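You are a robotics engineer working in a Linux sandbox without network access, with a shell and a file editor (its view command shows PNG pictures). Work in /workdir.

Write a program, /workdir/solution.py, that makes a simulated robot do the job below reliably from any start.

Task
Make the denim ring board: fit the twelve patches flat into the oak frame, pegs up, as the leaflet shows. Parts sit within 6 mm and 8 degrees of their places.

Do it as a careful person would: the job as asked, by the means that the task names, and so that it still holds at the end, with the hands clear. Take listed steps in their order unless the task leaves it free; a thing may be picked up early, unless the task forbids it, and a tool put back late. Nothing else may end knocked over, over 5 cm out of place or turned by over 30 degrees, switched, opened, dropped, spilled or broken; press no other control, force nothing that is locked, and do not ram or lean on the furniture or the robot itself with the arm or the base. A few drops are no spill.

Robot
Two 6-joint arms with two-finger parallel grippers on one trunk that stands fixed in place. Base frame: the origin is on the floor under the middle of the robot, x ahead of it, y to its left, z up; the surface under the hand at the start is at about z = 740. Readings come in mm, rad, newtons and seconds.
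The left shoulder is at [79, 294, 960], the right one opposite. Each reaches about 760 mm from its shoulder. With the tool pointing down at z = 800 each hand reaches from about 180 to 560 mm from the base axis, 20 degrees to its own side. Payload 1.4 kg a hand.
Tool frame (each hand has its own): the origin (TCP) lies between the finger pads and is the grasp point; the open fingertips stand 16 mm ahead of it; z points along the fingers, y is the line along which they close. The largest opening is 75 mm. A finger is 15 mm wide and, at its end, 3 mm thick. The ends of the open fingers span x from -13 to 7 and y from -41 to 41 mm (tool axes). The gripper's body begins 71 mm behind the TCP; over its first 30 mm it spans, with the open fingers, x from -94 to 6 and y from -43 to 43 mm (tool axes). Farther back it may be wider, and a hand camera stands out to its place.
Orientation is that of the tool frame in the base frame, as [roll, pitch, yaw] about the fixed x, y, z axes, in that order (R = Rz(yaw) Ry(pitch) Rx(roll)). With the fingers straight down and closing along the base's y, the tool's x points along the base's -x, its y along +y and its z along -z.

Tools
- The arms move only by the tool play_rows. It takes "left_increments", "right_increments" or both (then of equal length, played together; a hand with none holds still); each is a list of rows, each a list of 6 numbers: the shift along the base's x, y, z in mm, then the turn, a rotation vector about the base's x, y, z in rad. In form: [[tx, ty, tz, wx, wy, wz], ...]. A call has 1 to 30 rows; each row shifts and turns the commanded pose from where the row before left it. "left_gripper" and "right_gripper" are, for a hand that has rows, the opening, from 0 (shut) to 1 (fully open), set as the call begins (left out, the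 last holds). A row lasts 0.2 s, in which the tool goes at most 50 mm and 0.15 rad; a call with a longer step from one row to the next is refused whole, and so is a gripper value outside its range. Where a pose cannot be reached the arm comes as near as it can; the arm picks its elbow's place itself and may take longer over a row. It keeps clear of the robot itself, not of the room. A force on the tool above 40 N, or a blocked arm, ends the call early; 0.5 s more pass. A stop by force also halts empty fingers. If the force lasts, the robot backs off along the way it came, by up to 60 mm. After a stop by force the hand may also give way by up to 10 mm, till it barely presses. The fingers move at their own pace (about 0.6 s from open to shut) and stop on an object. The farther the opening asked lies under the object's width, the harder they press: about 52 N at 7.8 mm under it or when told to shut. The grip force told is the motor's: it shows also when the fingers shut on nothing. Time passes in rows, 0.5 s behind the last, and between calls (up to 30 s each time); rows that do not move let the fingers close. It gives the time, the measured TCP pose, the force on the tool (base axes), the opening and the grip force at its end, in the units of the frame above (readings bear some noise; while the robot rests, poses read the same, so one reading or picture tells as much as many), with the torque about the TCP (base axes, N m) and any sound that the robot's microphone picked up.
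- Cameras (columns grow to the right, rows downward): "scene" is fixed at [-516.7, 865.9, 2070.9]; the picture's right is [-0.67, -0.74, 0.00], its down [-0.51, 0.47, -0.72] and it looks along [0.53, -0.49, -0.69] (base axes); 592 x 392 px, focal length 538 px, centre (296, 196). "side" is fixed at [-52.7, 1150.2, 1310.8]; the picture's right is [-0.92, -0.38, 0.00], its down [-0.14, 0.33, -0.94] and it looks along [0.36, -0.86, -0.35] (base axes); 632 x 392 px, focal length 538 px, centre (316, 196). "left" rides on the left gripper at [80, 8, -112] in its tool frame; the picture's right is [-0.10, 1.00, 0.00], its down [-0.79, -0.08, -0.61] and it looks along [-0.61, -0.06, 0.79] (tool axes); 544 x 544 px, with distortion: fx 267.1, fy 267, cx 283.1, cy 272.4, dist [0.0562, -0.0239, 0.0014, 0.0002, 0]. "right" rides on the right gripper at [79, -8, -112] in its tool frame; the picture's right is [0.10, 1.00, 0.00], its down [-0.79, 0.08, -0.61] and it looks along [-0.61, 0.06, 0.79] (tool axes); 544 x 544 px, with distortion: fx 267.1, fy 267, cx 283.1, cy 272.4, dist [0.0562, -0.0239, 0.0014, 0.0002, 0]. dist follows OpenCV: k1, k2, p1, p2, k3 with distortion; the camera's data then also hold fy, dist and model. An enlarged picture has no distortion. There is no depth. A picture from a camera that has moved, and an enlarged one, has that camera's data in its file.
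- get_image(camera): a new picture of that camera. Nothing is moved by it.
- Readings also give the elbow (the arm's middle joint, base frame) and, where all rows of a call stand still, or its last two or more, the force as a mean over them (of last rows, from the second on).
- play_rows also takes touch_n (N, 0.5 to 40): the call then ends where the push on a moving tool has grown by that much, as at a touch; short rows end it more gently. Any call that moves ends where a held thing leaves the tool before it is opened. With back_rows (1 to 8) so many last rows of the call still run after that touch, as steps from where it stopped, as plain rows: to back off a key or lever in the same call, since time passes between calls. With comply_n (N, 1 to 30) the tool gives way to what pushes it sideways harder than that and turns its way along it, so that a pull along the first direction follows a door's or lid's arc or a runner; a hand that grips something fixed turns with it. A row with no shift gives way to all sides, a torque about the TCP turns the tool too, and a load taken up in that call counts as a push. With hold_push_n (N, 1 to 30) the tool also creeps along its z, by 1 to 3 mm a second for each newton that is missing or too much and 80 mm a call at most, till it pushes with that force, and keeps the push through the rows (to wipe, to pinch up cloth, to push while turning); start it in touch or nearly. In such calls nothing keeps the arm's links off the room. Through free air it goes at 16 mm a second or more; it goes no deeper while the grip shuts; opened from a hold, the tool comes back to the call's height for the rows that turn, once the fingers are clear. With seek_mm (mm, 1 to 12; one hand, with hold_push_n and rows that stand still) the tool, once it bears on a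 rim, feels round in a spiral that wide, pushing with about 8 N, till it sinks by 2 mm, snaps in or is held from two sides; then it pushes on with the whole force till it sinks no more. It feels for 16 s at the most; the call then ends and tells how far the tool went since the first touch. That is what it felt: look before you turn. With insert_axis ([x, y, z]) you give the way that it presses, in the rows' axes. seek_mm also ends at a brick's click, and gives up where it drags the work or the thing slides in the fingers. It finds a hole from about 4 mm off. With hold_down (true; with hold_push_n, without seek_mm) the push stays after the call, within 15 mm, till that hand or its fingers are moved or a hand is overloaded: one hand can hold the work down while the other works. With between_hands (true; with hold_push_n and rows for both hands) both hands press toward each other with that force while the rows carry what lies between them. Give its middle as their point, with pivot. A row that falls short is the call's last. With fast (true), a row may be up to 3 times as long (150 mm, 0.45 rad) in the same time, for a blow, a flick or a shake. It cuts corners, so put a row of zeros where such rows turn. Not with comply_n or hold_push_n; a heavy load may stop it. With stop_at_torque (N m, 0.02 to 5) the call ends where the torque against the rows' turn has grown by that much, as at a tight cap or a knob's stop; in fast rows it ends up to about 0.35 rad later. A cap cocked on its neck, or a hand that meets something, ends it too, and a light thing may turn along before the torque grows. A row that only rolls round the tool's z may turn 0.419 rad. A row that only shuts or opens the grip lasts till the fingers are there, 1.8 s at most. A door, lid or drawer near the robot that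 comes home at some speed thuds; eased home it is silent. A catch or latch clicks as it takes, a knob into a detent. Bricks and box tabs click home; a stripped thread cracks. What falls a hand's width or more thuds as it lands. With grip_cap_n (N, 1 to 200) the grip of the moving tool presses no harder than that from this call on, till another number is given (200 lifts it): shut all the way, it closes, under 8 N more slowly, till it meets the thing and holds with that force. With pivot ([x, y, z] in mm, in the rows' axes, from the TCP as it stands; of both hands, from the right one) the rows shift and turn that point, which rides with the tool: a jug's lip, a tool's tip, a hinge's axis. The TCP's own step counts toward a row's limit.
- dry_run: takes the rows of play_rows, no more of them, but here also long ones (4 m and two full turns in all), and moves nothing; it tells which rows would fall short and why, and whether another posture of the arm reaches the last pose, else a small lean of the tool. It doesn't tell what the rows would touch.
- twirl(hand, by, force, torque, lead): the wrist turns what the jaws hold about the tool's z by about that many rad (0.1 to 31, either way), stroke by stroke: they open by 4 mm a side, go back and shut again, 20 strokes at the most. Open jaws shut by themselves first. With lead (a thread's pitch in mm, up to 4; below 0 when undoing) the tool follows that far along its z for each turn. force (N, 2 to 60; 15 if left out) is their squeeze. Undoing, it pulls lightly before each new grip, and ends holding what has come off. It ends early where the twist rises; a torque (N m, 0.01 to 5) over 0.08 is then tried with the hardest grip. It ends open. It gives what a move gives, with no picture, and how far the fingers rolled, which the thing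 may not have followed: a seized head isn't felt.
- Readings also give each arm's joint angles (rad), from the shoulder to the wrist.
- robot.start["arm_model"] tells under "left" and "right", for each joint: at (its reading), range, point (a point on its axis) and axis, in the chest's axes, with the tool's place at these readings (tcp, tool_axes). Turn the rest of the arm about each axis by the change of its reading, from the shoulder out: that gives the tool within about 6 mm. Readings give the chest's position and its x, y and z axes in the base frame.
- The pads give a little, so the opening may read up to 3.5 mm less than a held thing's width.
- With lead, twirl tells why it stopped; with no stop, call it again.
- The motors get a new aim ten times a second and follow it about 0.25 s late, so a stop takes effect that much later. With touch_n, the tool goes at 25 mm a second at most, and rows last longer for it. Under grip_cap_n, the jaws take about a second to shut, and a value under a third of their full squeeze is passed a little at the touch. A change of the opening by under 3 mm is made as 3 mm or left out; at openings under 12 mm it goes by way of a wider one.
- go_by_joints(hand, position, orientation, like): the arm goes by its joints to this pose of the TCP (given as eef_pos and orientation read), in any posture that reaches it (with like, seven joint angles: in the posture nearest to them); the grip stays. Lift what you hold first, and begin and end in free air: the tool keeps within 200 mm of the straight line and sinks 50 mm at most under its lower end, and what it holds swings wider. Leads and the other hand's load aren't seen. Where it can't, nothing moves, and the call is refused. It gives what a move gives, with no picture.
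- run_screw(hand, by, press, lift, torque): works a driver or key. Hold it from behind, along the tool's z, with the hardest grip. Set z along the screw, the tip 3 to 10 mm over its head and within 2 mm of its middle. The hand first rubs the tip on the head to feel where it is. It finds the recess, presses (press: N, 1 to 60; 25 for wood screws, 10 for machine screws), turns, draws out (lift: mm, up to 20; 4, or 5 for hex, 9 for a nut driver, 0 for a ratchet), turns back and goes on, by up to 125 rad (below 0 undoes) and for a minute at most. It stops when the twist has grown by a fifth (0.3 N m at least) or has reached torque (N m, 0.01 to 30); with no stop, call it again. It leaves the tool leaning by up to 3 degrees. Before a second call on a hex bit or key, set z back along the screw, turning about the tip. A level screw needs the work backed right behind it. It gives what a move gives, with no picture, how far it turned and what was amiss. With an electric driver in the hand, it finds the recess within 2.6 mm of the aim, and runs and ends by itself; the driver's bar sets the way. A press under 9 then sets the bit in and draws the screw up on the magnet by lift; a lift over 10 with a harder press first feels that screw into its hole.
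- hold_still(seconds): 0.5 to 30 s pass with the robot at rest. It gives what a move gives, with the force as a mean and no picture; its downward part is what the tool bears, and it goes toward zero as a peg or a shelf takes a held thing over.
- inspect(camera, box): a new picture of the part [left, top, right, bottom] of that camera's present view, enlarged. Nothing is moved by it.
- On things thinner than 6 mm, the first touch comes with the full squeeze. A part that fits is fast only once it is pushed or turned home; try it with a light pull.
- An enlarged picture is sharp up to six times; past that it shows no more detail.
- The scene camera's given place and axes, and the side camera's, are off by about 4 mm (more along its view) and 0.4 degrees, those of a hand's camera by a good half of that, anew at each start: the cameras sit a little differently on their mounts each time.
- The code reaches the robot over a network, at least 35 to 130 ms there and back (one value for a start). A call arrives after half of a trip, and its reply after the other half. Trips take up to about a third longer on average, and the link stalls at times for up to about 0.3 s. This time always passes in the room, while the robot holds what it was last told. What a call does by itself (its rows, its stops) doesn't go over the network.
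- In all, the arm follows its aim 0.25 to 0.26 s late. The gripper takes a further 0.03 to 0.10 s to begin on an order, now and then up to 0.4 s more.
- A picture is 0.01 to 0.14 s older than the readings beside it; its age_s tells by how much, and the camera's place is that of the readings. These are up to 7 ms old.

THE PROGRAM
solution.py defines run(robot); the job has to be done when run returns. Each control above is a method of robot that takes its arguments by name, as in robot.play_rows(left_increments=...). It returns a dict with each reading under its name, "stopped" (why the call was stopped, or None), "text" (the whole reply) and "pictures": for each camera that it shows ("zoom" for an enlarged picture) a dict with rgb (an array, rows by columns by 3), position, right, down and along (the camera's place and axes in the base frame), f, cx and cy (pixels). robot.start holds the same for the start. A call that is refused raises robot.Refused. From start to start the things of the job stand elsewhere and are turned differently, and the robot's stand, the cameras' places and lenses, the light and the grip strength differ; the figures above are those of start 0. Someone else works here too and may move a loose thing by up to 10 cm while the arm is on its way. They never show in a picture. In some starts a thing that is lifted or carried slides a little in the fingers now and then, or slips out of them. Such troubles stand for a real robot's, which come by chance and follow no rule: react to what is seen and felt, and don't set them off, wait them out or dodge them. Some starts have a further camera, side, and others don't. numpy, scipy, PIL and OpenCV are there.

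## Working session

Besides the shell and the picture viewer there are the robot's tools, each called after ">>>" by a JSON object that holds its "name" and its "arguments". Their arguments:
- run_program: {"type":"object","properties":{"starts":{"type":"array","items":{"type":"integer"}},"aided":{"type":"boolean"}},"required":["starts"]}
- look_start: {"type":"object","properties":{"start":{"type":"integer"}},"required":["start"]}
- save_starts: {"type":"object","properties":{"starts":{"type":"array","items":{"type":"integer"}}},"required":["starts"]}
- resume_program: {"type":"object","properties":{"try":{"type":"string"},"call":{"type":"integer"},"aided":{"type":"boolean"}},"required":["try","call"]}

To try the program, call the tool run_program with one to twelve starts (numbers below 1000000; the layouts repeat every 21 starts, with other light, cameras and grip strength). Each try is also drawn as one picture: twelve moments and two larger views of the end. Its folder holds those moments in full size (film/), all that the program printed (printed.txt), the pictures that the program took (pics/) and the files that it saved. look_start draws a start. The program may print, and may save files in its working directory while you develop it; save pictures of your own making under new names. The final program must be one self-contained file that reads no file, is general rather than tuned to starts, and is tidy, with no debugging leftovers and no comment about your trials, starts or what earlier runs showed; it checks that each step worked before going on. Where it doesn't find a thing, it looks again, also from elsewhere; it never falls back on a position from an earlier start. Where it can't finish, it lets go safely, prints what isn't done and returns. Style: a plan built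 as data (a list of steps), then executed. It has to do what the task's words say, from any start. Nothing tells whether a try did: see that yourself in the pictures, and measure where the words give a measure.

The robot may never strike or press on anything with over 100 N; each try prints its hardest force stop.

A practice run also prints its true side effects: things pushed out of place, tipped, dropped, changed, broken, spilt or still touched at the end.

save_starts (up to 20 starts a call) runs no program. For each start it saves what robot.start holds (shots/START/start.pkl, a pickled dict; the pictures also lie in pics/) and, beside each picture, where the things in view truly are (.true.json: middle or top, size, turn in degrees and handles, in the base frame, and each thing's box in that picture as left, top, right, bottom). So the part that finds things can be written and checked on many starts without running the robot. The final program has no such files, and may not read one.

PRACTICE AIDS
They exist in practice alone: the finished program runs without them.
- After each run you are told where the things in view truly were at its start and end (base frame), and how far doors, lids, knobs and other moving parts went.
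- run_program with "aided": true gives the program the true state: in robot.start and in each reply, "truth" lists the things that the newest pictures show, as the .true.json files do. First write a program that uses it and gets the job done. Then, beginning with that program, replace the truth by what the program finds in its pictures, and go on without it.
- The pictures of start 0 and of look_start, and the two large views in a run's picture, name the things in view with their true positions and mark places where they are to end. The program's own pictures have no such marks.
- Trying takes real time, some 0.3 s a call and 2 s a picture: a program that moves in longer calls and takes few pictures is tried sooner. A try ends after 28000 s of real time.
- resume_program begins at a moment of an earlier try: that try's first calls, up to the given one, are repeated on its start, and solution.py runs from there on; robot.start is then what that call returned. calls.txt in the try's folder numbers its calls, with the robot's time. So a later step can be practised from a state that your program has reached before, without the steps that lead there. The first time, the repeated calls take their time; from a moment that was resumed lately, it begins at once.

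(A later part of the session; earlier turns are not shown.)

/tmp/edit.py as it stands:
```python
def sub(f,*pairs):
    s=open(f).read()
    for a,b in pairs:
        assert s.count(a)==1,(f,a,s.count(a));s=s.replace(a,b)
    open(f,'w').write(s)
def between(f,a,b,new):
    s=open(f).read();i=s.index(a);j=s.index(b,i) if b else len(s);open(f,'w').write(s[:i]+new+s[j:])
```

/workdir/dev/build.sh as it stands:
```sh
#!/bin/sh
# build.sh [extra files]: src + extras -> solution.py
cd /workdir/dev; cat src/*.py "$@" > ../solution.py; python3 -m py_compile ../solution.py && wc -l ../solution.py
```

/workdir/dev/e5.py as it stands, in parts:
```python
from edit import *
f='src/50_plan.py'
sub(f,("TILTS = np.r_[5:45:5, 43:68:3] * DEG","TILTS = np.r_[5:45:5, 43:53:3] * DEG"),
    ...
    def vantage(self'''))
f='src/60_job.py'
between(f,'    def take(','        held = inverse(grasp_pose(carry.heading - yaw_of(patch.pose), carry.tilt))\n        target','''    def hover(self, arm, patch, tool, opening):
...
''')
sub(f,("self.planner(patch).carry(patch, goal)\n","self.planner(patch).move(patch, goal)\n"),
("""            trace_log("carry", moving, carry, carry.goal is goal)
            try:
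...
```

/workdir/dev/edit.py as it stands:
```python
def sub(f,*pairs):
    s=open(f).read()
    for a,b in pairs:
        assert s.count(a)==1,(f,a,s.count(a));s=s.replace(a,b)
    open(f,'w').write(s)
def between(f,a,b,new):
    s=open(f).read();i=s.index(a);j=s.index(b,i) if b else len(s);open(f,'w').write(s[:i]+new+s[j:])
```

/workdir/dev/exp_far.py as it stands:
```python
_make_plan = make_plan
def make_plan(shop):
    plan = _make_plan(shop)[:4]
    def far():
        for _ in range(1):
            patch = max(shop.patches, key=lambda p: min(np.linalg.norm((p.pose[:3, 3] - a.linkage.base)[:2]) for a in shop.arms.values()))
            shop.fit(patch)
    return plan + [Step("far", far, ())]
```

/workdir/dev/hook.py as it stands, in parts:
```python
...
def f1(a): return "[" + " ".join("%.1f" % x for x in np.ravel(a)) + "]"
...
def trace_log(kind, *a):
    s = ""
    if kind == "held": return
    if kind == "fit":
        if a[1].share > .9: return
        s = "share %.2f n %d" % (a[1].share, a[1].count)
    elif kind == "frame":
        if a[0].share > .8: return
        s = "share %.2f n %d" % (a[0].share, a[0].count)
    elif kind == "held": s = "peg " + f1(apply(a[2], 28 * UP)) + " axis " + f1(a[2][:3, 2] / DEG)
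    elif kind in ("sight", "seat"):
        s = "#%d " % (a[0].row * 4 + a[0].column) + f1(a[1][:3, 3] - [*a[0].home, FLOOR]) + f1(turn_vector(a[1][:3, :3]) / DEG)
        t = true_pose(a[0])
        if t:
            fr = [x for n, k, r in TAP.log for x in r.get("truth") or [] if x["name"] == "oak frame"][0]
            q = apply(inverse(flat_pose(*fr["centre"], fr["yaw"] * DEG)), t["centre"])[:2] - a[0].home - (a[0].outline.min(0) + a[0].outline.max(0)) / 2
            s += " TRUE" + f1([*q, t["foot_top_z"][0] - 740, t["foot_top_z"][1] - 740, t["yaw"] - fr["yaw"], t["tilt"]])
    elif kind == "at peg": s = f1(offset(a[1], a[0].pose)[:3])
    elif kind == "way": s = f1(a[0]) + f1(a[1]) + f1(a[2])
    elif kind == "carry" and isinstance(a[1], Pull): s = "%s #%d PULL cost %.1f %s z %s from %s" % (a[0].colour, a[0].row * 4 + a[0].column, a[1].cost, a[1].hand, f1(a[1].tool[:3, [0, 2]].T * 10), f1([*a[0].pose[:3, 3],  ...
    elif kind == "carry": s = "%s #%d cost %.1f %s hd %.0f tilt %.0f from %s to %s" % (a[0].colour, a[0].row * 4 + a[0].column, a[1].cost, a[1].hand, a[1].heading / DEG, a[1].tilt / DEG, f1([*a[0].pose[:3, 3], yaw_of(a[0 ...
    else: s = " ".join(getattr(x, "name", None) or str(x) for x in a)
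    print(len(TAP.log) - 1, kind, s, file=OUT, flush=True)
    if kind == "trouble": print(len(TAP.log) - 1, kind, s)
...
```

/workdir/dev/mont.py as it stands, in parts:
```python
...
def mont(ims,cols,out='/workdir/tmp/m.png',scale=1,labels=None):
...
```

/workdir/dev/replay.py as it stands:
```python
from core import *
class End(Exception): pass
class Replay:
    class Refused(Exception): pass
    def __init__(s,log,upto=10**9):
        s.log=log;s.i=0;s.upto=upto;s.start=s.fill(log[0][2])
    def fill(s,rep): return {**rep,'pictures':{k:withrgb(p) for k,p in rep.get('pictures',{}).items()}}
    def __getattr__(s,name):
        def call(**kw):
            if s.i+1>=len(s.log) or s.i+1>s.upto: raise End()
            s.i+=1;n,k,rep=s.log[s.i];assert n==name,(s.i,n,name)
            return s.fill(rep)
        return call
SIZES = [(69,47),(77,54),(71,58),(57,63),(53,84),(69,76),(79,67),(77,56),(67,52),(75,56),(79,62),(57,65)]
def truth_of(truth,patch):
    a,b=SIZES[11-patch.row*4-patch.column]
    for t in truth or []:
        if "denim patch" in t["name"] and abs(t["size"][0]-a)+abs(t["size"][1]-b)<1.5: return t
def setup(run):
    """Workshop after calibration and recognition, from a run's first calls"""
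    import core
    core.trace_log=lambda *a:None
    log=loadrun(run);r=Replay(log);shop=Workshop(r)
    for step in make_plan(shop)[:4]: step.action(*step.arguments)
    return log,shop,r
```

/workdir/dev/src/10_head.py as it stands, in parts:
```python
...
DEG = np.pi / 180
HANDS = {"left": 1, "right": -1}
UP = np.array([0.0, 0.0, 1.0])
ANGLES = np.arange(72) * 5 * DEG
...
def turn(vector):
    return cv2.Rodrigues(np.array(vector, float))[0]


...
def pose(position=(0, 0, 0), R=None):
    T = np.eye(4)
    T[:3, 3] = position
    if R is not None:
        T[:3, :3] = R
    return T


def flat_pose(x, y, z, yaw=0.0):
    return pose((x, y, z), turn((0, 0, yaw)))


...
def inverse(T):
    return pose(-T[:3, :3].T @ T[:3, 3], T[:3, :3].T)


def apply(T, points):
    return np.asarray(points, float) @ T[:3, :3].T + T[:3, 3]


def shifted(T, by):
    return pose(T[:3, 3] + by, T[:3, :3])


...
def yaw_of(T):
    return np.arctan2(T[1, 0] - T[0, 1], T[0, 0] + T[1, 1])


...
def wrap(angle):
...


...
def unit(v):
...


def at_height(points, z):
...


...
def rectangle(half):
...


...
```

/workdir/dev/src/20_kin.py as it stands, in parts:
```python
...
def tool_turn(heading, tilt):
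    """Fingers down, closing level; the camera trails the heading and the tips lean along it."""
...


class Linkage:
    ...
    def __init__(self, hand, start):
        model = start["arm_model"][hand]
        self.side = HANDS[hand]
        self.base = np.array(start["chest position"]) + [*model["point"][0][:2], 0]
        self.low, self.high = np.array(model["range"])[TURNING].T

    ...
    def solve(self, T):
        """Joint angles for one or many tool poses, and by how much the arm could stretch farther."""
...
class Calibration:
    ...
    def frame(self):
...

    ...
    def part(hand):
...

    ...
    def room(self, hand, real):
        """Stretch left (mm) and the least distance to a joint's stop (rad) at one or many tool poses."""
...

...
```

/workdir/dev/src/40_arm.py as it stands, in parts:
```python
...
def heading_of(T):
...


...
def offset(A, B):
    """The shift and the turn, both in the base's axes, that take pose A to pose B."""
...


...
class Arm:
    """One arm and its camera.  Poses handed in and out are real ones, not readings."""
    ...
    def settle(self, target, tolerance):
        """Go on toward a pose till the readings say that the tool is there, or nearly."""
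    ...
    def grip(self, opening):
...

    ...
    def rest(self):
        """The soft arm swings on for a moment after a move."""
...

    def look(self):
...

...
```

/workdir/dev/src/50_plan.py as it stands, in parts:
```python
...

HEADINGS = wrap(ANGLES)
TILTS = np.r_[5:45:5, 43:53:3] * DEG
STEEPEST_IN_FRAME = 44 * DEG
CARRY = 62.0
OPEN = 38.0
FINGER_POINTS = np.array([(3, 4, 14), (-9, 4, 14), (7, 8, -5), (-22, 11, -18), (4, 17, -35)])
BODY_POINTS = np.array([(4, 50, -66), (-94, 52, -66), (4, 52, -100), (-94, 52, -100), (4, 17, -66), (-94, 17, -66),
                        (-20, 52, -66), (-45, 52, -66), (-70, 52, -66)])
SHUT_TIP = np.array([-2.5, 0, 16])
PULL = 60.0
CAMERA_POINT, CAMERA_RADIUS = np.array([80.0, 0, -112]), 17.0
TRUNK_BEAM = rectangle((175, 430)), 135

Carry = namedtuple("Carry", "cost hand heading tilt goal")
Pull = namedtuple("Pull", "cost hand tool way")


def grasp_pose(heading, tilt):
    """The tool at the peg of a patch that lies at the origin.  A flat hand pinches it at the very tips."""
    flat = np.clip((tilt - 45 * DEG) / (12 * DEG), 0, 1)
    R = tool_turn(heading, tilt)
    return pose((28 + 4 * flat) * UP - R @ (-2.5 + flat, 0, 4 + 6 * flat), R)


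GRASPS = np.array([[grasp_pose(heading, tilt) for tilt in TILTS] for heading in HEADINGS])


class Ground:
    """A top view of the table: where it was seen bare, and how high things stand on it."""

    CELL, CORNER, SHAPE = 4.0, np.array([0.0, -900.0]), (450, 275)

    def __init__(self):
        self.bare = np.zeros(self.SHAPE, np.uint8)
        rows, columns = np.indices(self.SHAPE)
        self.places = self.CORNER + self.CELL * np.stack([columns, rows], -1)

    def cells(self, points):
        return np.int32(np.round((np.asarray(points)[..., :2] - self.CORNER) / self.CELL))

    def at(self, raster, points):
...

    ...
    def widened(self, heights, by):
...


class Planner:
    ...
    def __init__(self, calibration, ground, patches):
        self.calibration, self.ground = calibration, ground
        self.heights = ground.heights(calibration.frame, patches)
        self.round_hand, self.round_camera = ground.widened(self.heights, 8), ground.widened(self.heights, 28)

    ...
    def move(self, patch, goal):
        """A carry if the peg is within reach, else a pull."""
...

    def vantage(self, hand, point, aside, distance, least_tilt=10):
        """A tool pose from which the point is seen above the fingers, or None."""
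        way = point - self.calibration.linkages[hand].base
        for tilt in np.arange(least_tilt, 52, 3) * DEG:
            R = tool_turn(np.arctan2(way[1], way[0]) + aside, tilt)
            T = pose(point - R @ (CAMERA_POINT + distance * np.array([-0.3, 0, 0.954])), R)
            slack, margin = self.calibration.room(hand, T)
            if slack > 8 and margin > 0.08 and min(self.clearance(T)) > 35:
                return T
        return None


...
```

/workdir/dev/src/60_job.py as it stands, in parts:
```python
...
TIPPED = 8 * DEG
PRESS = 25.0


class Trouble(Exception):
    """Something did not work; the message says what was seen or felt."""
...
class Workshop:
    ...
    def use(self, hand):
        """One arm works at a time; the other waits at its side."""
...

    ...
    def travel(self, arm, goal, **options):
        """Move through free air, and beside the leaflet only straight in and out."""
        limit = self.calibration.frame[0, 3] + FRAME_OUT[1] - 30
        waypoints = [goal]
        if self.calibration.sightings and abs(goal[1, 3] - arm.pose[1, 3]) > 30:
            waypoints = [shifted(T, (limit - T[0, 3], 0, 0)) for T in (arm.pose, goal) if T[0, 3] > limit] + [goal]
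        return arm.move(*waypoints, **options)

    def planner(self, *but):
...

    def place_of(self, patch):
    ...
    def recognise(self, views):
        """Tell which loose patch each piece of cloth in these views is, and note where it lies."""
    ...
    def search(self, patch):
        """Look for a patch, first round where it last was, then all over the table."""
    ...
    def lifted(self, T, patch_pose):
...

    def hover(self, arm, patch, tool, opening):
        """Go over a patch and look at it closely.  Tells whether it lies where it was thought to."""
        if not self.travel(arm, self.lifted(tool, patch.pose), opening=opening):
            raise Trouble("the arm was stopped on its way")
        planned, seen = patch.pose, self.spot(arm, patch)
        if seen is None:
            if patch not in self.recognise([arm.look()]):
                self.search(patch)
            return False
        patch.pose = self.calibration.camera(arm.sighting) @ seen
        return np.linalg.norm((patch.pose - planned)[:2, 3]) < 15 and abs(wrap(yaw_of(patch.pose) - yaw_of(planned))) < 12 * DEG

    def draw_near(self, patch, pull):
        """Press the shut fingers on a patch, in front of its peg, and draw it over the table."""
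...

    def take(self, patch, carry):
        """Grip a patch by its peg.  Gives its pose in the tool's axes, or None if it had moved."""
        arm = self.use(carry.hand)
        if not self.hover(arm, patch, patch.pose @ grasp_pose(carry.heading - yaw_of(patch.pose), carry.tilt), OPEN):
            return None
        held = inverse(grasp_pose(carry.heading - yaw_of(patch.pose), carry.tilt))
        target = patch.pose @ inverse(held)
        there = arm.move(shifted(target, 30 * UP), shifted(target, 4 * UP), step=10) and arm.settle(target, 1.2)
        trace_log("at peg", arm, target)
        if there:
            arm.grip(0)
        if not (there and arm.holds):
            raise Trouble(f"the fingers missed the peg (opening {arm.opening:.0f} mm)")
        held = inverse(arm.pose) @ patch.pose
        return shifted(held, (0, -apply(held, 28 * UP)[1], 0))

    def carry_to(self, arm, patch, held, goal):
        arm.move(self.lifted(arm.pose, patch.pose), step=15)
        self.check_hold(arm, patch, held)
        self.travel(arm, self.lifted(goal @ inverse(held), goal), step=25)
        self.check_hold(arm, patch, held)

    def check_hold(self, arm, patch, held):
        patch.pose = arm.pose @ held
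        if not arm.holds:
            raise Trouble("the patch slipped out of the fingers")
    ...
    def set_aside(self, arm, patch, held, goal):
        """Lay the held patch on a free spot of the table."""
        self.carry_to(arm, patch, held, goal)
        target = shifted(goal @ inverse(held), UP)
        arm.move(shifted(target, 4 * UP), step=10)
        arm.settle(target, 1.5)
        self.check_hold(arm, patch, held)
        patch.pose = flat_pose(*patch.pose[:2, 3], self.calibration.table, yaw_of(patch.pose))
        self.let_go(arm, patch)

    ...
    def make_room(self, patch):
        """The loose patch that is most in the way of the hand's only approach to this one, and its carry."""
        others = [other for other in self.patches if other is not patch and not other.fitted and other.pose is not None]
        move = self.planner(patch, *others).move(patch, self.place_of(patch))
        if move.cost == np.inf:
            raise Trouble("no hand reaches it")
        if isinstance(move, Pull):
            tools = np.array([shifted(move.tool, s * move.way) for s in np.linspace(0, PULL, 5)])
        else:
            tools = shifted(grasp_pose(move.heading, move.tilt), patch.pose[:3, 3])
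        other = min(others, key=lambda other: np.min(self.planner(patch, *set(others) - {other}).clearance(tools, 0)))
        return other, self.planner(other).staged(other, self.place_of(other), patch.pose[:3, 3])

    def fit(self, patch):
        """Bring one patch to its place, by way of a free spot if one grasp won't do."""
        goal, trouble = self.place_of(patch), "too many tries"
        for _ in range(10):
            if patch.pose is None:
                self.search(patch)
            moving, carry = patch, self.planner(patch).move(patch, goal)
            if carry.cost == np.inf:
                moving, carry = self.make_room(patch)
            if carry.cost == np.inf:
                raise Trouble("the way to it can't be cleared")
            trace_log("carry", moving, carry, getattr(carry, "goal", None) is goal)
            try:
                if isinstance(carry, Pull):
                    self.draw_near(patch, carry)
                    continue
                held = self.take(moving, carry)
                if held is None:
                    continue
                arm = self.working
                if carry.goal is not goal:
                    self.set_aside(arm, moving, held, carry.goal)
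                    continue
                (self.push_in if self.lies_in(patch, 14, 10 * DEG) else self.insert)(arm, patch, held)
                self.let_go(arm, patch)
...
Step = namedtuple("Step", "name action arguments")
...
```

```bash
cd /workdir/dev && cp -r src /workdir/tmp/src_before_bank && python3 - <<'E'
from edit import *
f='src/50_plan.py'
between(f,'HEADINGS = wrap','class Ground','''HEADINGS = wrap(ANGLES)
# A hand that tilts reaches farther.  Once its camera is down to the table, banking it adds some more.
TILTS = [*range(5, 45, 5), 43, 46, 49, 52, 56, 59]
LEANS = [(tilt, 0) for tilt in TILTS] + [(TILTS[-1], side * bank) for bank in (18, 27, 34, 40) for side in (1, -1)]
UNBANKED = [TILTS.index(tilt) for tilt, _ in LEANS]
TILT, BANK = np.array(LEANS).T * DEG
STEEPEST_IN_FRAME = 44 * DEG
CARRY = 62.0
OPEN = 38.0
FINGER_POINTS = np.array([(3, 4, 14), (-9, 4, 14), (7, 8, -5), (-22, 11, -18), (4, 17, -35)]) + (0, OPEN / 2, 0)
BODY_POINTS = np.array([(4, 50, -66), (-94, 52, -66), (4, 52, -100), (-94, 52, -100), (4, 17, -66), (-94, 17, -66),
                        (-20, 52, -66), (-45, 52, -66), (-70, 52, -66)])
HAND_POINTS = np.concatenate([points * (1, side, 1) for points in (FINGER_POINTS, BODY_POINTS) for side in (1, -1)])
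CAMERA_POINT = np.array([80.0, 0, -112])
LEFT_CAMERA_CORNERS = np.array([(x, y, z) for x, z in ((104, -124), (89, -105), (85, -139)) for y in (-4, 21)])
TRUNK_BEAM = rectangle((175, 430)), 135

Carry = namedtuple("Carry", "cost hand grasp goal")


def grasp_pose(heading, tilt, bank):
    """The tool at the peg of a patch that lies at the origin.  A flat hand pinches it at the very tips."""
    flat = np.clip((tilt - 45 * DEG) / (12 * DEG), 0, 1)
    R = turn((bank, 0, 0)) @ tool_turn(0, tilt)
    pinch = np.array([0, -4 * bank, 28 + 4 * flat - 3 * abs(bank)])
    return flat_pose(0, 0, 0, heading) @ pose(pinch - R @ (-2.5 + flat, 0, 4 + 6 * flat), R)


GRASPS = np.array([[grasp_pose(heading, *lean) for lean in zip(TILT, BANK)] for heading in HEADINGS])


def pinched(held):
    """How a patch comes to sit in the tool's axes as the fingers shut: its peg midway and flat between them."""
    axis, pinch = held[:3, 2], 29 * UP
    R = turn(unit(np.cross(axis, axis * (1, 0, 1))) * abs(np.arcsin(axis[1]))) @ held[:3, :3]
    return pose(apply(held, pinch) * (1, 0, 1) - R @ pinch, R)


''')
between(f,'        self.round_hand, self.round_camera','    def vantage','''        self.round_hand, self.round_camera = ground.widened(self.heights, 8), ground.widened(self.heights, 14)

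    def clearance(self, hand, tools):
        """How far the hand, and its camera, stay above things at one or many tool poses."""
        found = []
        for body, heights in ((HAND_POINTS, self.round_hand), (LEFT_CAMERA_CORNERS * (1, HANDS[hand], 1), self.round_camera)):
            points = tools[..., None, :3, 3] + body @ np.swapaxes(tools[..., :3, :3], -1, -2)
            found.append((points[..., 2] - self.ground.at(heights, points)).min(-1) - self.calibration.table)
        return found

    def costs(self, hand, place, steepest=np.inf):
        """How awkward it is to hold a patch at this place, for each heading and lean."""
        low, high = GRASPS.copy(), GRASPS.copy()
        low[..., :3, 3] += place
        high[..., :3, 3] += (*place[:2], self.calibration.table + CARRY)
        slack, margin = np.minimum(self.calibration.room(hand, low), self.calibration.room(hand, high))
        above, camera = self.clearance(hand, low)
        way = place - self.calibration.linkages[hand].base
        aside = wrap(HEADINGS - np.arctan2(way[1], way[0]))[:, None]
        cost = (((TILT - 15 * DEG) / (22 * DEG)) ** 2 + (BANK / (28 * DEG)) ** 2 + (aside / (80 * DEG)) ** 2
                + 4 * np.exp(-slack / 7) + 4 * np.exp(-margin / 0.1) + 3 * np.exp(-np.maximum(camera, 0) / 6))
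        fine = (slack > 4) & (margin > 0.07) & (above > 2) & (camera > 0) & (TILT < steepest)
        return np.where(fine, cost, np.inf)

    def direct(self, patch, goal):
        """The best carry straight into the frame."""
        steps = round(wrap(yaw_of(goal) - yaw_of(patch.pose)) / ANGLES[1])
        carries = []
        for hand in HANDS:
            ends = self.costs(hand, patch.pose[:3, 3]), self.costs(hand, goal[:3, 3], STEEPEST_IN_FRAME)
            total = ends[0] + np.roll(ends[1], -steps, 0)
            carries.append(Carry(total.min(), hand, GRASPS[np.unravel_index(total.argmin(), total.shape)], goal))
        return min(carries, key=lambda carry: carry.cost)

    def staged(self, patch, goal, away_from=None):
        """The best carry to a free spot from which the patch can go into the frame; the cost is of both."""
        free = self.ground.widened(self.heights, 60) == 0
        spots = self.ground.places[::10, ::10][free[::10, ::10]]
        spots = spots[(spots[:, 0] > 240) & (spots[:, 0] < 620) & (abs(spots[:, 1]) < 560)]
        if away_from is not None:
            spots = spots[np.linalg.norm(spots - away_from[:2], axis=1) > 240]
        rolls = (np.arange(len(ANGLES))[:, None] + np.arange(len(ANGLES))) % len(ANGLES)
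        steps = round(wrap(yaw_of(goal) - yaw_of(patch.pose)) / ANGLES[1])
        starts = {hand: self.costs(hand, patch.pose[:3, 3]) for hand in HANDS}
        ends = {hand: self.costs(hand, goal[:3, 3], STEEPEST_IN_FRAME)[rolls] for hand in HANDS}
        best = Carry(np.inf, None, None, None)
        for spot in at_height(spots, self.calibration.table):
            there = {hand: self.costs(hand, spot) for hand in HANDS}
            onward = np.min([(there[hand] + ends[hand]).min((1, 2)) for hand in HANDS], 0)
            onward = onward[(steps - np.arange(len(ANGLES))) % len(ANGLES)]
            onward += (np.linalg.norm(spot - patch.pose[:3, 3]) + np.linalg.norm(spot - goal[:3, 3])) / 600
            for hand in HANDS:
                total = starts[hand] + there[hand][:, UNBANKED][rolls] + onward[:, None, None]
                by, heading, lean = np.unravel_index(total.argmin(), total.shape)
                if total.min() < best.cost:
                    lying = flat_pose(*spot, yaw_of(patch.pose) + ANGLES[by])
                    best = Carry(total.min(), hand, GRASPS[heading, lean], lying)
        return best

    def carry(self, patch, goal):
        direct = self.direct(patch, goal)
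        return direct if direct.cost < 6 else min(direct, self.staged(patch, goal), key=lambda carry: carry.cost)

''')
sub(f,('min(self.clearance(T)) > 35','min(self.clearance(hand, T)) > 35'))
f='src/60_job.py'
between(f,'    def hover(','    def carry_to','''    def take(self, patch, carry):
        """Grip a patch by its peg.  Gives its pose in the tool's axes, or None if it lies elsewhere."""
        arm, planned = self.use(carry.hand), patch.pose
        grasp = flat_pose(0, 0, 0, -yaw_of(planned)) @ carry.grasp
        if not self.travel(arm, self.lifted(planned @ grasp, planned), opening=OPEN):
            raise Trouble("the arm was stopped on its way")
        seen = self.spot(arm, patch)
        if seen is None:
            if patch not in self.recognise([arm.look()]):
                self.search(patch)
            return None
        patch.pose = self.calibration.camera(arm.sighting) @ seen
        if np.linalg.norm((patch.pose - planned)[:2, 3]) > 15 or abs(wrap(yaw_of(patch.pose) - yaw_of(planned))) > 12 * DEG:
            return None
        target = patch.pose @ flat_pose(0, 0, 0, -yaw_of(patch.pose)) @ carry.grasp
        there = arm.move(shifted(target, 30 * UP), shifted(target, 4 * UP), step=10) and arm.settle(target, 1.2)
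        trace_log("at peg", arm, target)
        if there:
            arm.grip(0)
        trace_log("grip", arm.opening)
        if not (there and arm.holds):
            raise Trouble(f"the fingers missed the peg (opening {arm.opening:.0f} mm)")
        return pinched(inverse(arm.pose) @ patch.pose)

''')
sub(f,('PRESS = 25.0\n',''),
('''        if self.calibration.sightings and abs(goal[1, 3] - arm.pose[1, 3]) > 30:
''','''        way = offset(arm.pose, goal)
        if self.calibration.sightings and (abs(way[1]) > 30 or np.linalg.norm(way[3:]) > 15 * DEG):
'''),
('''        move = self.planner(patch, *others).move(patch, self.place_of(patch))
        if move.cost == np.inf:
            raise Trouble("no hand reaches it")
        if isinstance(move, Pull):
            tools = np.array([shifted(move.tool, s * move.way) for s in np.linspace(0, PULL, 5)])
        else:
            tools = shifted(grasp_pose(move.heading, move.tilt), patch.pose[:3, 3])
        other = min(others, key=lambda other: np.min(self.planner(patch, *set(others) - {other}).clearance(tools, 0)))
''','''        carry = self.planner(patch, *others).carry(patch, self.place_of(patch))
        if carry.cost == np.inf:
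            raise Trouble("no hand reaches it")
        tool = shifted(carry.grasp, patch.pose[:3, 3])
        other = min(others, key=lambda other: min(self.planner(patch, *set(others) - {other}).clearance(carry.hand, tool)))
'''),
('self.planner(patch).move(patch, goal)','self.planner(patch).carry(patch, goal)'),
('getattr(carry, "goal", None) is goal','carry.goal is goal'),
('''                if isinstance(carry, Pull):
                    self.draw_near(patch, carry)
                    continue
''',''))
f='hook.py'
between(f,'    elif kind == "carry" and isinstance','    else: s = " ".join','''    elif kind == "carry": s = "%s #%d cost %.1f %s hd %.0f pitch %.0f bank %.0f from %s to %s" % (a[0].colour, a[0].row * 4 + a[0].column, a[1].cost, a[1].hand, heading_of(a[1].grasp) / DEG, np.arccos(-a[1].grasp[2, 2]) / DEG, np.arcsin(a[1].grasp[2, 1]) / DEG, f1([*a[0].pose[:3, 3], yaw_of(a[0].pose) / DEG]), "frame" if a[2] else f1(a[1].goal[:2, 3]))
''')
E
./build.sh exp_far.py hook.py; cat > t32.py <<'E'
from replay import *
import time
for run in sys.argv[1:] if 0 else ['015_start2','015_start7']:
    log,shop,r=setup(run)
    patch = max(shop.patches, key=lambda p: min(np.linalg.norm((p.pose[:3, 3] - a.linkage.base)[:2]) for a in shop.arms.values()))
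    others=[p for p in shop.patches if p is not patch]
    for but in ([],others):
        t=time.time();c=shop.planner(patch,*but).carry(patch,shop.place_of(patch));print(run,patch.pose[:3,3],c.cost,c.hand,time.time()-t)
        if c.grasp is not None: print(heading_of(c.grasp)/DEG,np.arcsin(c.grasp[2,1])/DEG,c.goal[:3,3],shop.calibration.room(c.hand,shifted(c.grasp,patch.pose[:3,3])),shop.planner(patch,*but).clearance(c.hand,shifted(c.grasp,patch.pose[:3,3])))
E
python3 t32.py
```

```text
1553 ../solution.py
015_start2 [ 795.6  -238.08  740.07] 14.177438887283476 right 0.6630895137786865
45.0 -39.99999999999999 [320.   -20.   740.07] (np.float64(17.645599050258795), np.float64(0.613799527546556)) [np.float64(10.588494539830549), np.float64(10.928809752310826)]
015_start2 [ 795.6  -238.08  740.07] 13.547523307793103 right 1.551039218902588
29.99999999999999 -34.0 [280.    20.   740.07] (np.float64(13.43709768422542), np.float64(0.6006697440130833)) [np.float64(12.452576179436846), np.float64(10.228283947135424)]
015_start7 [800.8  187.39 739.87] inf left 0.640143632888794
-0.0 0.0 [516.9  -27.36 748.87] (np.float64(-238.98518328974149), np.float64(0.17470428136604554)) [np.float64(17.558696433970454), np.float64(119.61047163058959)]
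015_start7 [800.8  187.39 739.87] inf left 1.5044546127319336
-0.0 0.0 [516.9  -27.36 748.87] (np.float64(-238.98518328974149), np.float64(0.17470428136604554)) [np.float64(17.558696433970454), np.float64(128.6104716305896)]
```

```bash
cd /workdir/dev && cat > t32.py <<'E'
from replay import *
log,shop,r=setup('015_start7')
patch = max(shop.patches, key=lambda p: min(np.linalg.norm((p.pose[:3, 3] - a.linkage.base)[:2]) for a in shop.arms.values()))
pl=shop.planner(patch);low=GRASPS.copy();low[...,:3,3]+=patch.pose[:3,3]
slack,margin=shop.calibration.room('left',low);above,cam=pl.clearance('left',low)
high=low.copy();high[...,2,3]+=62;s2,m2=shop.calibration.room('left',high)
for h,l in zip(*np.nonzero(slack>-1)): print(round(HEADINGS[h]/DEG),LEANS[l],'slack %.1f high %.1f above %.1f cam %.1f'%(slack[h,l],s2[h,l],above[h,l],cam[h,l]))
print(shop.calibration.state[4:26])
H=np.clip(pl.heights*2,0,255).astype('uint8');H=cv2.cvtColor(H,cv2.COLOR_GRAY2RGB);cv2.circle(H,shop.ground.cells(patch.pose[:3,3]).tolist(),3,(255,0,0),-1)
mont([np.ascontiguousarray(H.transpose(1,0,2)[::-1,::-1])],1,scale=2)
E
python3 t32.py
```

```text
20 (59, -40) slack 0.1 high 4.3 above 10.6 cam -6.6
25 (59, -40) slack 0.6 high 4.7 above 10.6 cam -6.6
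30 (59, -40) slack -0.5 high 3.5 above 10.6 cam -6.6
-45 (59, 40) slack 0.2 high 4.3 above 10.6 cam 10.9
-40 (59, 40) slack 0.6 high 4.8 above 10.6 cam 10.9
-35 (59, 40) slack -0.6 high 3.6 above 10.6 cam 10.9
[-0.    0.    0.   -0.05  0.01  0.05  0.    0.    0.    0.    1.41  1.99 -0.49 -0.   -0.   -0.   -4.32  0.03  2.02  0.   -0.01  0.  ]
```

View /workdir/tmp/m.png

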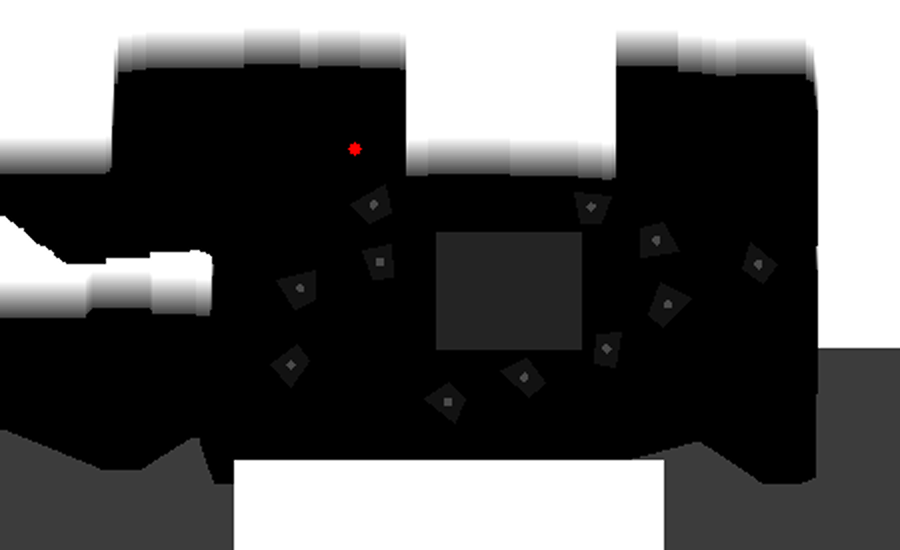

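```bash
cd /workdir/dev && cat > t33.py <<'E'
from replay import *
import sys
for run in sys.argv[1:]:
    try: log,shop,r=setup(run)
    except Exception as e: print(run,'fail',repr(e)[:60]);continue
    fr=[x for n,k,rep in log for x in rep.get("truth") or [] if x["name"]=="oak frame"][0]
    c=shop.calibration;out=[]
    d=c.frame[:3,3]-[*fr['centre'][:2],740]
    for h in HANDS:
        side=HANDS[h]
        T=shifted(grasp_pose(0,59*DEG,0),np.array([760,side*300,740])+d)
        nominal=c.linkages[h].solve(shifted(T,-d))[1]
        out.append('%s seat %s gain %.1f'%(h,c.state[c.part(h)][16:19]-d,c.room(h,T)[0]-nominal))
    print(run,d,out, np.array(log[0][2]['chest position']))
E
python3 t33.py 013_start9 014_start1 014_start10 014_start3 015_start2 015_start7 017_start2 012_start9 2>&1 | tail
```

```text
013_start9 fail AssertionError((4, 'get_image', 'play_rows'))
014_start1 [-3.63  6.49  0.05] ['left seat [-1.71 -4.9  -0.67] gain -1.7', 'right seat [10.04 -8.01 -1.36] gain 10.0'] [ -0.    0.1 960. ]
014_start10 [-6.18  1.18  0.04] ['left seat [ 5.39 -1.06  0.28] gain 5.4', 'right seat [ 7.8  -1.51 -1.74] gain 7.9'] [ -0.    0.  960.1]
014_start3 [ 3.79  7.15 -0.03] ['left seat [-4.24 -7.34  0.57] gain -4.3', 'right seat [-3.54 -7.28  0.7 ] gain -3.6'] [  0.1   0.  960.1]
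015_start2 [-1.45  6.72  0.07] ['left seat [-1.56 -7.37 -1.11] gain -1.6', 'right seat [ 4.42 -6.28 -1.57] gain 4.4'] [  0.1  -0.1 960.2]
015_start7 [ 6.6  -1.38 -0.13] ['left seat [-10.92   1.42   2.14] gain -11.0', 'right seat [-2.98  1.51  2.66] gain -3.1'] [  0.    0.2 960. ]
017_start2 [-1.41  6.83  0.06] ['left seat [-1.78 -7.45 -1.31] gain -1.8', 'right seat [ 4.56 -6.42 -1.06] gain 4.6'] [  0.1  -0.1 960.2]
012_start9 fail AssertionError((4, 'get_image', 'play_rows'))
```

```bash
cd /workdir/dev && python3 - <<'E'
from edit import *
f='src/50_plan.py'
between(f,'TILTS = [','TILT, BANK','''TILTS = [*range(5, 45, 5), 43, 46, 49, 52, 56, 59]
BANKED = [(59, 18), (59, 27), (60, 34), (61, 41), (62, 48), (62, 55)]
LEANS = [(tilt, 0) for tilt in TILTS] + [(tilt, side * bank) for tilt, bank in BANKED for side in (1, -1)]
UNBANKED = np.minimum(np.arange(len(LEANS)), len(TILTS) - 1)
''')
sub(f,('pinch = np.array([0, -4 * bank, 28 + 4 * flat - 3 * abs(bank)])','pinch = np.array([0, -5 * bank, 28 + 4 * flat - 3 * abs(bank)])'),
('(BANK / (28 * DEG)) ** 2','(BANK / (20 * DEG)) ** 2'),('slack > 4) & (margin > 0.07) & (above > 2)','slack > 3) & (margin > 0.07) & (above > 1)'))
f='src/60_job.py'
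sub(f,('''        target = shifted(goal @ inverse(held), UP)
        arm.move(shifted(target, 4 * UP), step=10)
''','''        target = goal @ inverse(held)
        target = shifted(target, np.clip(4 - self.planner(patch).clearance(arm.hand, target)[1], 1, 8) * UP)
        arm.move(shifted(target, 4 * UP), step=10)
'''))
E
python3 t32.py; cat > exp_far.py <<'E'
_make_plan = make_plan
def make_plan(shop):
    plan = _make_plan(shop)[:4]
    def far():
        patch = max(shop.patches, key=lambda p: min(np.linalg.norm((p.pose[:3, 3] - a.linkage.base)[:2]) for a in shop.arms.values()))
        shop.fit(patch)
    return plan + [Step("far", far, ())]
_grip = Arm.grip
def grip(self, opening):
    steep = self.pose[2, 2] > -0.6
    if steep: self.robot.inspect(camera=self.hand, box=[190, 170, 390, 370])
    _grip(self, opening)
    if steep: self.rest(); self.robot.inspect(camera=self.hand, box=[190, 170, 390, 370])
Arm.grip = grip
E
./build.sh exp_far.py hook.py
```

```text
10 (62, -48) slack 1.8 high 8.8 above 8.5 cam -15.4
10 (62, -55) slack 2.2 high 11.1 above 5.8 cam -14.4
15 (61, -41) slack 1.9 high 6.9 above 10.3 cam -10.6
15 (62, -48) slack 6.0 high 13.1 above 8.5 cam -12.5
15 (62, -55) slack 7.4 high 16.4 above 5.8 cam -11.9
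20 (61, -41) slack 3.6 high 8.7 above 10.3 cam -10.6
20 (62, -48) slack 8.6 high 15.8 above 8.5 cam -12.5
20 (62, -55) slack 11.0 high 20.1 above 5.8 cam -11.9
25 (61, -41) slack 3.8 high 8.8 above 10.3 cam -10.6
25 (62, -48) slack 9.7 high 16.8 above 8.5 cam -12.5
25 (62, -55) slack 13.0 high 22.1 above 5.8 cam -11.9
30 (61, -41) slack 2.4 high 7.3 above 10.3 cam -10.6
30 (62, -48) slack 9.1 high 16.1 above 8.5 cam -12.5
30 (62, -55) slack 13.4 high 22.4 above 5.8 cam -11.9
35 (61, -41) slack -0.6 high 4.1 above 10.3 cam -10.6
35 (62, -48) slack 6.9 high 13.7 above 8.5 cam -12.5
35 (62, -55) slack 12.1 high 21.0 above 4.4 cam -5.4
40 (62, -48) slack 3.0 high 9.6 above 8.5 cam -6.4
40 (62, -55) slack 9.1 high 17.8 above 4.4 cam -5.4
45 (62, -55) slack 4.4 high 12.9 above 4.4 cam -5.4
-65 (62, 55) slack 1.2 high 9.5 above 5.8 cam 8.5
-60 (62, 48) slack 0.2 high 6.7 above 8.5 cam 6.3
-60 (62, 55) slack 6.7 high 15.3 above 4.7 cam 8.5
-55 (62, 48) slack 5.0 high 11.7 above 8.5 cam 6.3
-55 (62, 55) slack 10.6 high 19.5 above 4.7 cam 8.5
-50 (61, 41) slack 1.0 high 5.8 above 10.3 cam 6.6
-50 (62, 48) slack 8.1 high 15.0 above 8.5 cam 6.3
-50 (62, 55) slack 12.9 high 21.9 above -8.0 cam 8.5
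-45 (61, 41) slack 3.3 high 8.2 above 10.3 cam 6.6
-45 (62, 48) slack 9.6 high 16.6 above 3.4 cam 6.3
-45 (62, 55) slack 13.4 high 22.5 above -8.0 cam 8.5
-40 (61, 41) slack 4.0 high 9.0 above 10.3 cam 6.6
-40 (62, 48) slack 9.4 high 16.6 above 3.4 cam 6.3
-40 (62, 55) slack 12.3 high 21.4 above -8.0 cam 8.5
-35 (61, 41) slack 3.1 high 8.1 above 10.3 cam 6.6
-35 (62, 48) slack 7.7 high 14.8 above 4.0 cam 6.3
-35 (62, 55) slack 9.6 high 18.7 above 4.4 cam 8.5
-30 (61, 41) slack 0.6 high 5.6 above 10.3 cam 6.6
-30 (62, 48) slack 4.3 high 11.4 above 4.0 cam 6.3
-30 (62, 55) slack 5.3 high 14.2 above -3.2 cam 8.5
-25 (62, 48) slack -0.6 high 6.4 above 4.0 cam 6.3
-25 (62, 55) slack -0.6 high 8.2 above -3.2 cam 8.5
[-0.    0.    0.   -0.05  0.01  0.05  0.    0.    0.    0.    1.41  1.99 -0.49 -0.   -0.   -0.   -4.32  0.03  2.02  0.   -0.01  0.  ]
1561 ../solution.py
```

>>> {"name": "run_program", "arguments": {"starts": [7,2,13,15], "aided": true}}

```text
start 7: the program ran to its end; ended at 154 s after 135 calls; force stops 0; side effects: none; picture: runs/018_start7/film.png
truly, at the start (base frame, mm): dark denim patch middle [400.0, -314.0, 758.0], turned -11.0 degrees; pale denim patch middle [680.0, 154.0, 758.0], turned -66.0 degrees; grey denim patch middle [674.0, -283.0, 758.0], turned 86.0 degrees; cream denim patch middle [567.0, 143.0, 758.0], turned -85.0 degrees; grey denim patch middle [794.0, 193.0, 758.0], turned 100.0 degrees; cream denim patch middle [483.0, -434.0, 758.0], turned 53.0 degrees; dark denim patch middle [512.0, 298.0, 758.0], turned -69.0 degrees; pale denim patch middle [339.0, -147.0, 758.0], turned -139.0 degrees; pale denim patch middle [566.0, -614.0, 758.0], turned 57.0 degrees; dark denim patch middle [291.0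, 0.0, 758.0], turned 50.0 degrees; cream denim patch middle [611.0, -413.0, 758.0], turned -77.0 degrees; grey denim patch middle [360.0, 311.0, 758.0], turned 39.0 degrees; oak frame middle [510.0, -120.0, 749.0], turned -90.0 degrees
truly, at the end (base frame, mm): dark denim patch middle [400.0, -314.0, 758.0], turned -11.0 degrees; pale denim patch middle [680.0, 154.0, 758.0], turned -66.0 degrees; grey denim patch middle [674.0, -283.0, 758.0], turned 86.0 degrees; cream denim patch middle [567.0, 143.0, 758.0], turned -85.0 degrees; grey denim patch middle [814.0, 257.0, 759.0], turned 105.0 degrees; cream denim patch middle [483.0, -434.0, 758.0], turned 53.0 degrees; dark denim patch middle [512.0, 298.0, 758.0], turned -69.0 degrees; pale denim patch middle [339.0, -147.0, 758.0], turned -139.0 degrees; pale denim patch middle [566.0, -614.0, 758.0], turned 57.0 degrees; dark denim patch middle [291.0, 0.0, 758.0], turned 50.0 degrees; cream denim patch middle [611.0, -413.0, 758.0], turned -77.0 degrees; grey denim patch middle [360.0, 311.0, 758.0], turned 39.0 degrees; red square mop pad middle [480.0, 495.0, 753.0], turned -100.0 degrees; teal square mop pad middle [477.0, 570.0, 753.0], turned -82.0 degrees; red square mop pad middle [555.0, 492.0, 753.0], turned -76.0 degrees; teal square mop pad middle [553.0, 568.0, 753.0], turned -85.0 degrees
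83 trouble grey patch 4 of row 2 the fingers missed the peg (opening 0 mm)
104 trouble grey patch 4 of row 2 the fingers missed the peg (opening 38 mm)
117 trouble grey patch 4 of row 2 the fingers missed the peg (opening 38 mm)
129 trouble grey patch 4 of row 2 the fingers missed the peg (opening 38 mm)
Could not far: no hand reaches it.
Not done: far
calls 135 cpu 11

start 2: the program ran to its end; ended at 159 s after 129 calls; force stops 0; side effects: none; picture: runs/018_start2/film.png
truly, at the start (base frame, mm): dark denim patch middle [412.0, -149.0, 758.0], turned 65.0 degrees; pale denim patch middle [574.0, 484.0, 758.0], turned -70.0 degrees; grey denim patch middle [639.0, -333.0, 758.0], turned -115.0 degrees; cream denim patch middle [364.0, 345.0, 758.0], turned 30.0 degrees; grey denim patch middle [678.0, 428.0, 758.0], turned -91.0 degrees; cream denim patch middle [297.0, -306.0, 758.0], turned -172.0 degrees; dark denim patch middle [570.0, 275.0, 758.0], turned -169.0 degrees; pale denim patch middle [294.0, 61.0, 758.0], turned 118.0 degrees; pale denim patch middle [798.0, -245.0, 758.0], turned 96.0 degrees; dark denim patch middle [553.0, 378.0, 758.0], turned 48.0 degrees; cream denim patch middle [634.0, -188.0, 758.0], turned -109.0 degrees; grey denim patch middle [382.0, 449.0, 758.0], turned -84.0 degrees; oak frame middle [510.0, 80.0, 749.0], turned -90.0 degrees
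truly, at the end (base frame, mm): dark denim patch middle [412.0, -149.0, 758.0], turned 65.0 degrees; pale denim patch middle [574.0, 484.0, 758.0], turned -70.0 degrees; grey denim patch middle [639.0, -333.0, 758.0], turned -115.0 degrees; cream denim patch middle [364.0, 345.0, 758.0], turned 30.0 degrees; grey denim patch middle [678.0, 428.0, 758.0], turned -91.0 degrees; cream denim patch middle [297.0, -306.0, 758.0], turned -172.0 degrees; dark denim patch middle [570.0, 275.0, 758.0], turned -169.0 degrees; pale denim patch middle [294.0, 61.0, 758.0], turned 118.0 degrees; pale denim patch middle [572.0, 163.0, 768.0], turned -90.0 degrees; dark denim patch middle [553.0, 378.0, 758.0], turned 48.0 degrees; cream denim patch middle [634.0, -188.0, 758.0], turned -109.0 degrees; grey denim patch middle [382.0, 449.0, 758.0], turned -84.0 degrees
All twelve patches lie flat at their places.
calls 129 cpu 7

start 13: the program ran to its end; ended at 164 s after 131 calls; force stops 0; side effects: none; picture: runs/018_start13/film.png
truly, at the start (base frame, mm): dark denim patch middle [549.0, -296.0, 758.0], turned 53.0 degrees; pale denim patch middle [344.0, 105.0, 758.0], turned -94.0 degrees; grey denim patch middle [594.0, -457.0, 758.0], turned 161.0 degrees; cream denim patch middle [357.0, -56.0, 758.0], turned -56.0 degrees; grey denim patch middle [569.0, 212.0, 758.0], turned -22.0 degrees; cream denim patch middle [451.0, -411.0, 758.0], turned 167.0 degrees; dark denim patch middle [432.0, 269.0, 758.0], turned -139.0 degrees; pale denim patch middle [318.0, -233.0, 758.0], turned 68.0 degrees; pale denim patch middle [762.0, -497.0, 758.0], turned 162.0 degrees; dark denim patch middle [620.0, 329.0, 758.0], turned 26.0 degrees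; cream denim patch middle [760.0, -339.0, 758.0], turned -165.0 degrees; grey denim patch middle [456.0, 403.0, 758.0], turned -61.0 degrees; oak frame middle [560.0, -70.0, 749.0], turned -90.0 degrees
truly, at the end (base frame, mm): dark denim patch middle [549.0, -296.0, 758.0], turned 53.0 degrees; pale denim patch middle [344.0, 105.0, 758.0], turned -94.0 degrees; grey denim patch middle [594.0, -457.0, 758.0], turned 161.0 degrees; cream denim patch middle [357.0, -56.0, 758.0], turned -56.0 degrees; grey denim patch middle [569.0, 212.0, 758.0], turned -22.0 degrees; cream denim patch middle [451.0, -411.0, 758.0], turned 167.0 degrees; dark denim patch middle [432.0, 269.0, 758.0], turned -139.0 degrees; pale denim patch middle [318.0, -233.0, 758.0], turned 68.0 degrees; pale denim patch middle [623.0, 13.0, 768.0], turned -90.0 degrees; dark denim patch middle [620.0, 329.0, 758.0], turned 26.0 degrees; cream denim patch middle [760.0, -339.0, 758.0], turned -165.0 degrees; grey denim patch middle [456.0, 403.0, 758.0], turned -61.0 degrees; red square mop pad middle [530.0, 545.0, 753.0], turned -100.0 degrees; teal square mop pad middle [527.0, 620.0, 753.0], turned -82.0 degrees; red square mop pad middle [605.0, 542.0, 753.0], turned -76.0 degrees; teal square mop pad middle [603.0, 618.0, 753.0], turned -85.0 degrees
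All twelve patches lie flat at their places.
calls 131 cpu 8

start 15: the program ran to its end; ended at 311 s after 278 calls; force stops 0; side effects: none; picture: runs/018_start15/film.png
truly, at the start (base frame, mm): dark denim patch middle [510.0, -214.0, 758.0], turned -53.0 degrees; pale denim patch middle [610.0, 264.0, 758.0], turned -85.0 degrees; grey denim patch middle [442.0, -448.0, 758.0], turned -123.0 degrees; cream denim patch middle [341.0, 182.0, 758.0], turned -104.0 degrees; grey denim patch middle [794.0, 289.0, 758.0], turned 34.0 degrees; cream denim patch middle [543.0, -326.0, 758.0], turned -116.0 degrees; dark denim patch middle [490.0, 197.0, 758.0], turned 4.0 degrees; pale denim patch middle [415.0, -327.0, 758.0], turned -40.0 degrees; pale denim patch middle [670.0, -522.0, 758.0], turned -172.0 degrees; dark denim patch middle [502.0, 281.0, 758.0], turned 9.0 degrees; cream denim patch middle [642.0, -254.0, 758.0], turned -90.0 degrees; grey denim patch middle [628.0, 425.0, 758.0], turned 22.0 degrees; red square mop pad middle [480.0, 595.0, 753.0], turned -100.0 degrees; teal square mop pad middle [477.0, 670.0, 753.0], turned -82.0 degrees; red square mop pad middle [555.0, 592.0, 753.0], turned -76.0 degrees; teal square mop pad middle [553.0, 668.0, 753.0], turned -85.0 degrees
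truly, at the end (base frame, mm): dark denim patch middle [510.0, -214.0, 758.0], turned -53.0 degrees; pale denim patch middle [617.0, 176.0, 759.0], turned -82.0 degrees; grey denim patch middle [442.0, -448.0, 758.0], turned -123.0 degrees; cream denim patch middle [341.0, 182.0, 758.0], turned -104.0 degrees; grey denim patch middle [515.0, 71.0, 768.0], turned -90.0 degrees; cream denim patch middle [543.0, -326.0, 758.0], turned -116.0 degrees; dark denim patch middle [490.0, 197.0, 758.0], turned 4.0 degrees; pale denim patch middle [415.0, -327.0, 758.0], turned -40.0 degrees; pale denim patch middle [670.0, -522.0, 758.0], turned -172.0 degrees; dark denim patch middle [502.0, 281.0, 758.0], turned 9.0 degrees; cream denim patch middle [642.0, -254.0, 758.0], turned -90.0 degrees; grey denim patch middle [628.0, 425.0, 758.0], turned 22.0 degrees; red square mop pad middle [480.0, 595.0, 753.0], turned -100.0 degrees; teal square mop pad middle [477.0, 670.0, 753.0], turned -82.0 degrees; red square mop pad middle [555.0, 592.0, 753.0], turned -76.0 degrees; teal square mop pad middle [553.0, 668.0, 753.0], turned -85.0 degrees
78 trouble grey patch 4 of row 2 the fingers missed the peg (opening 38 mm)
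Could not far: it doesn't lie flat at its place.
Not done: far
calls 278 cpu 15
```

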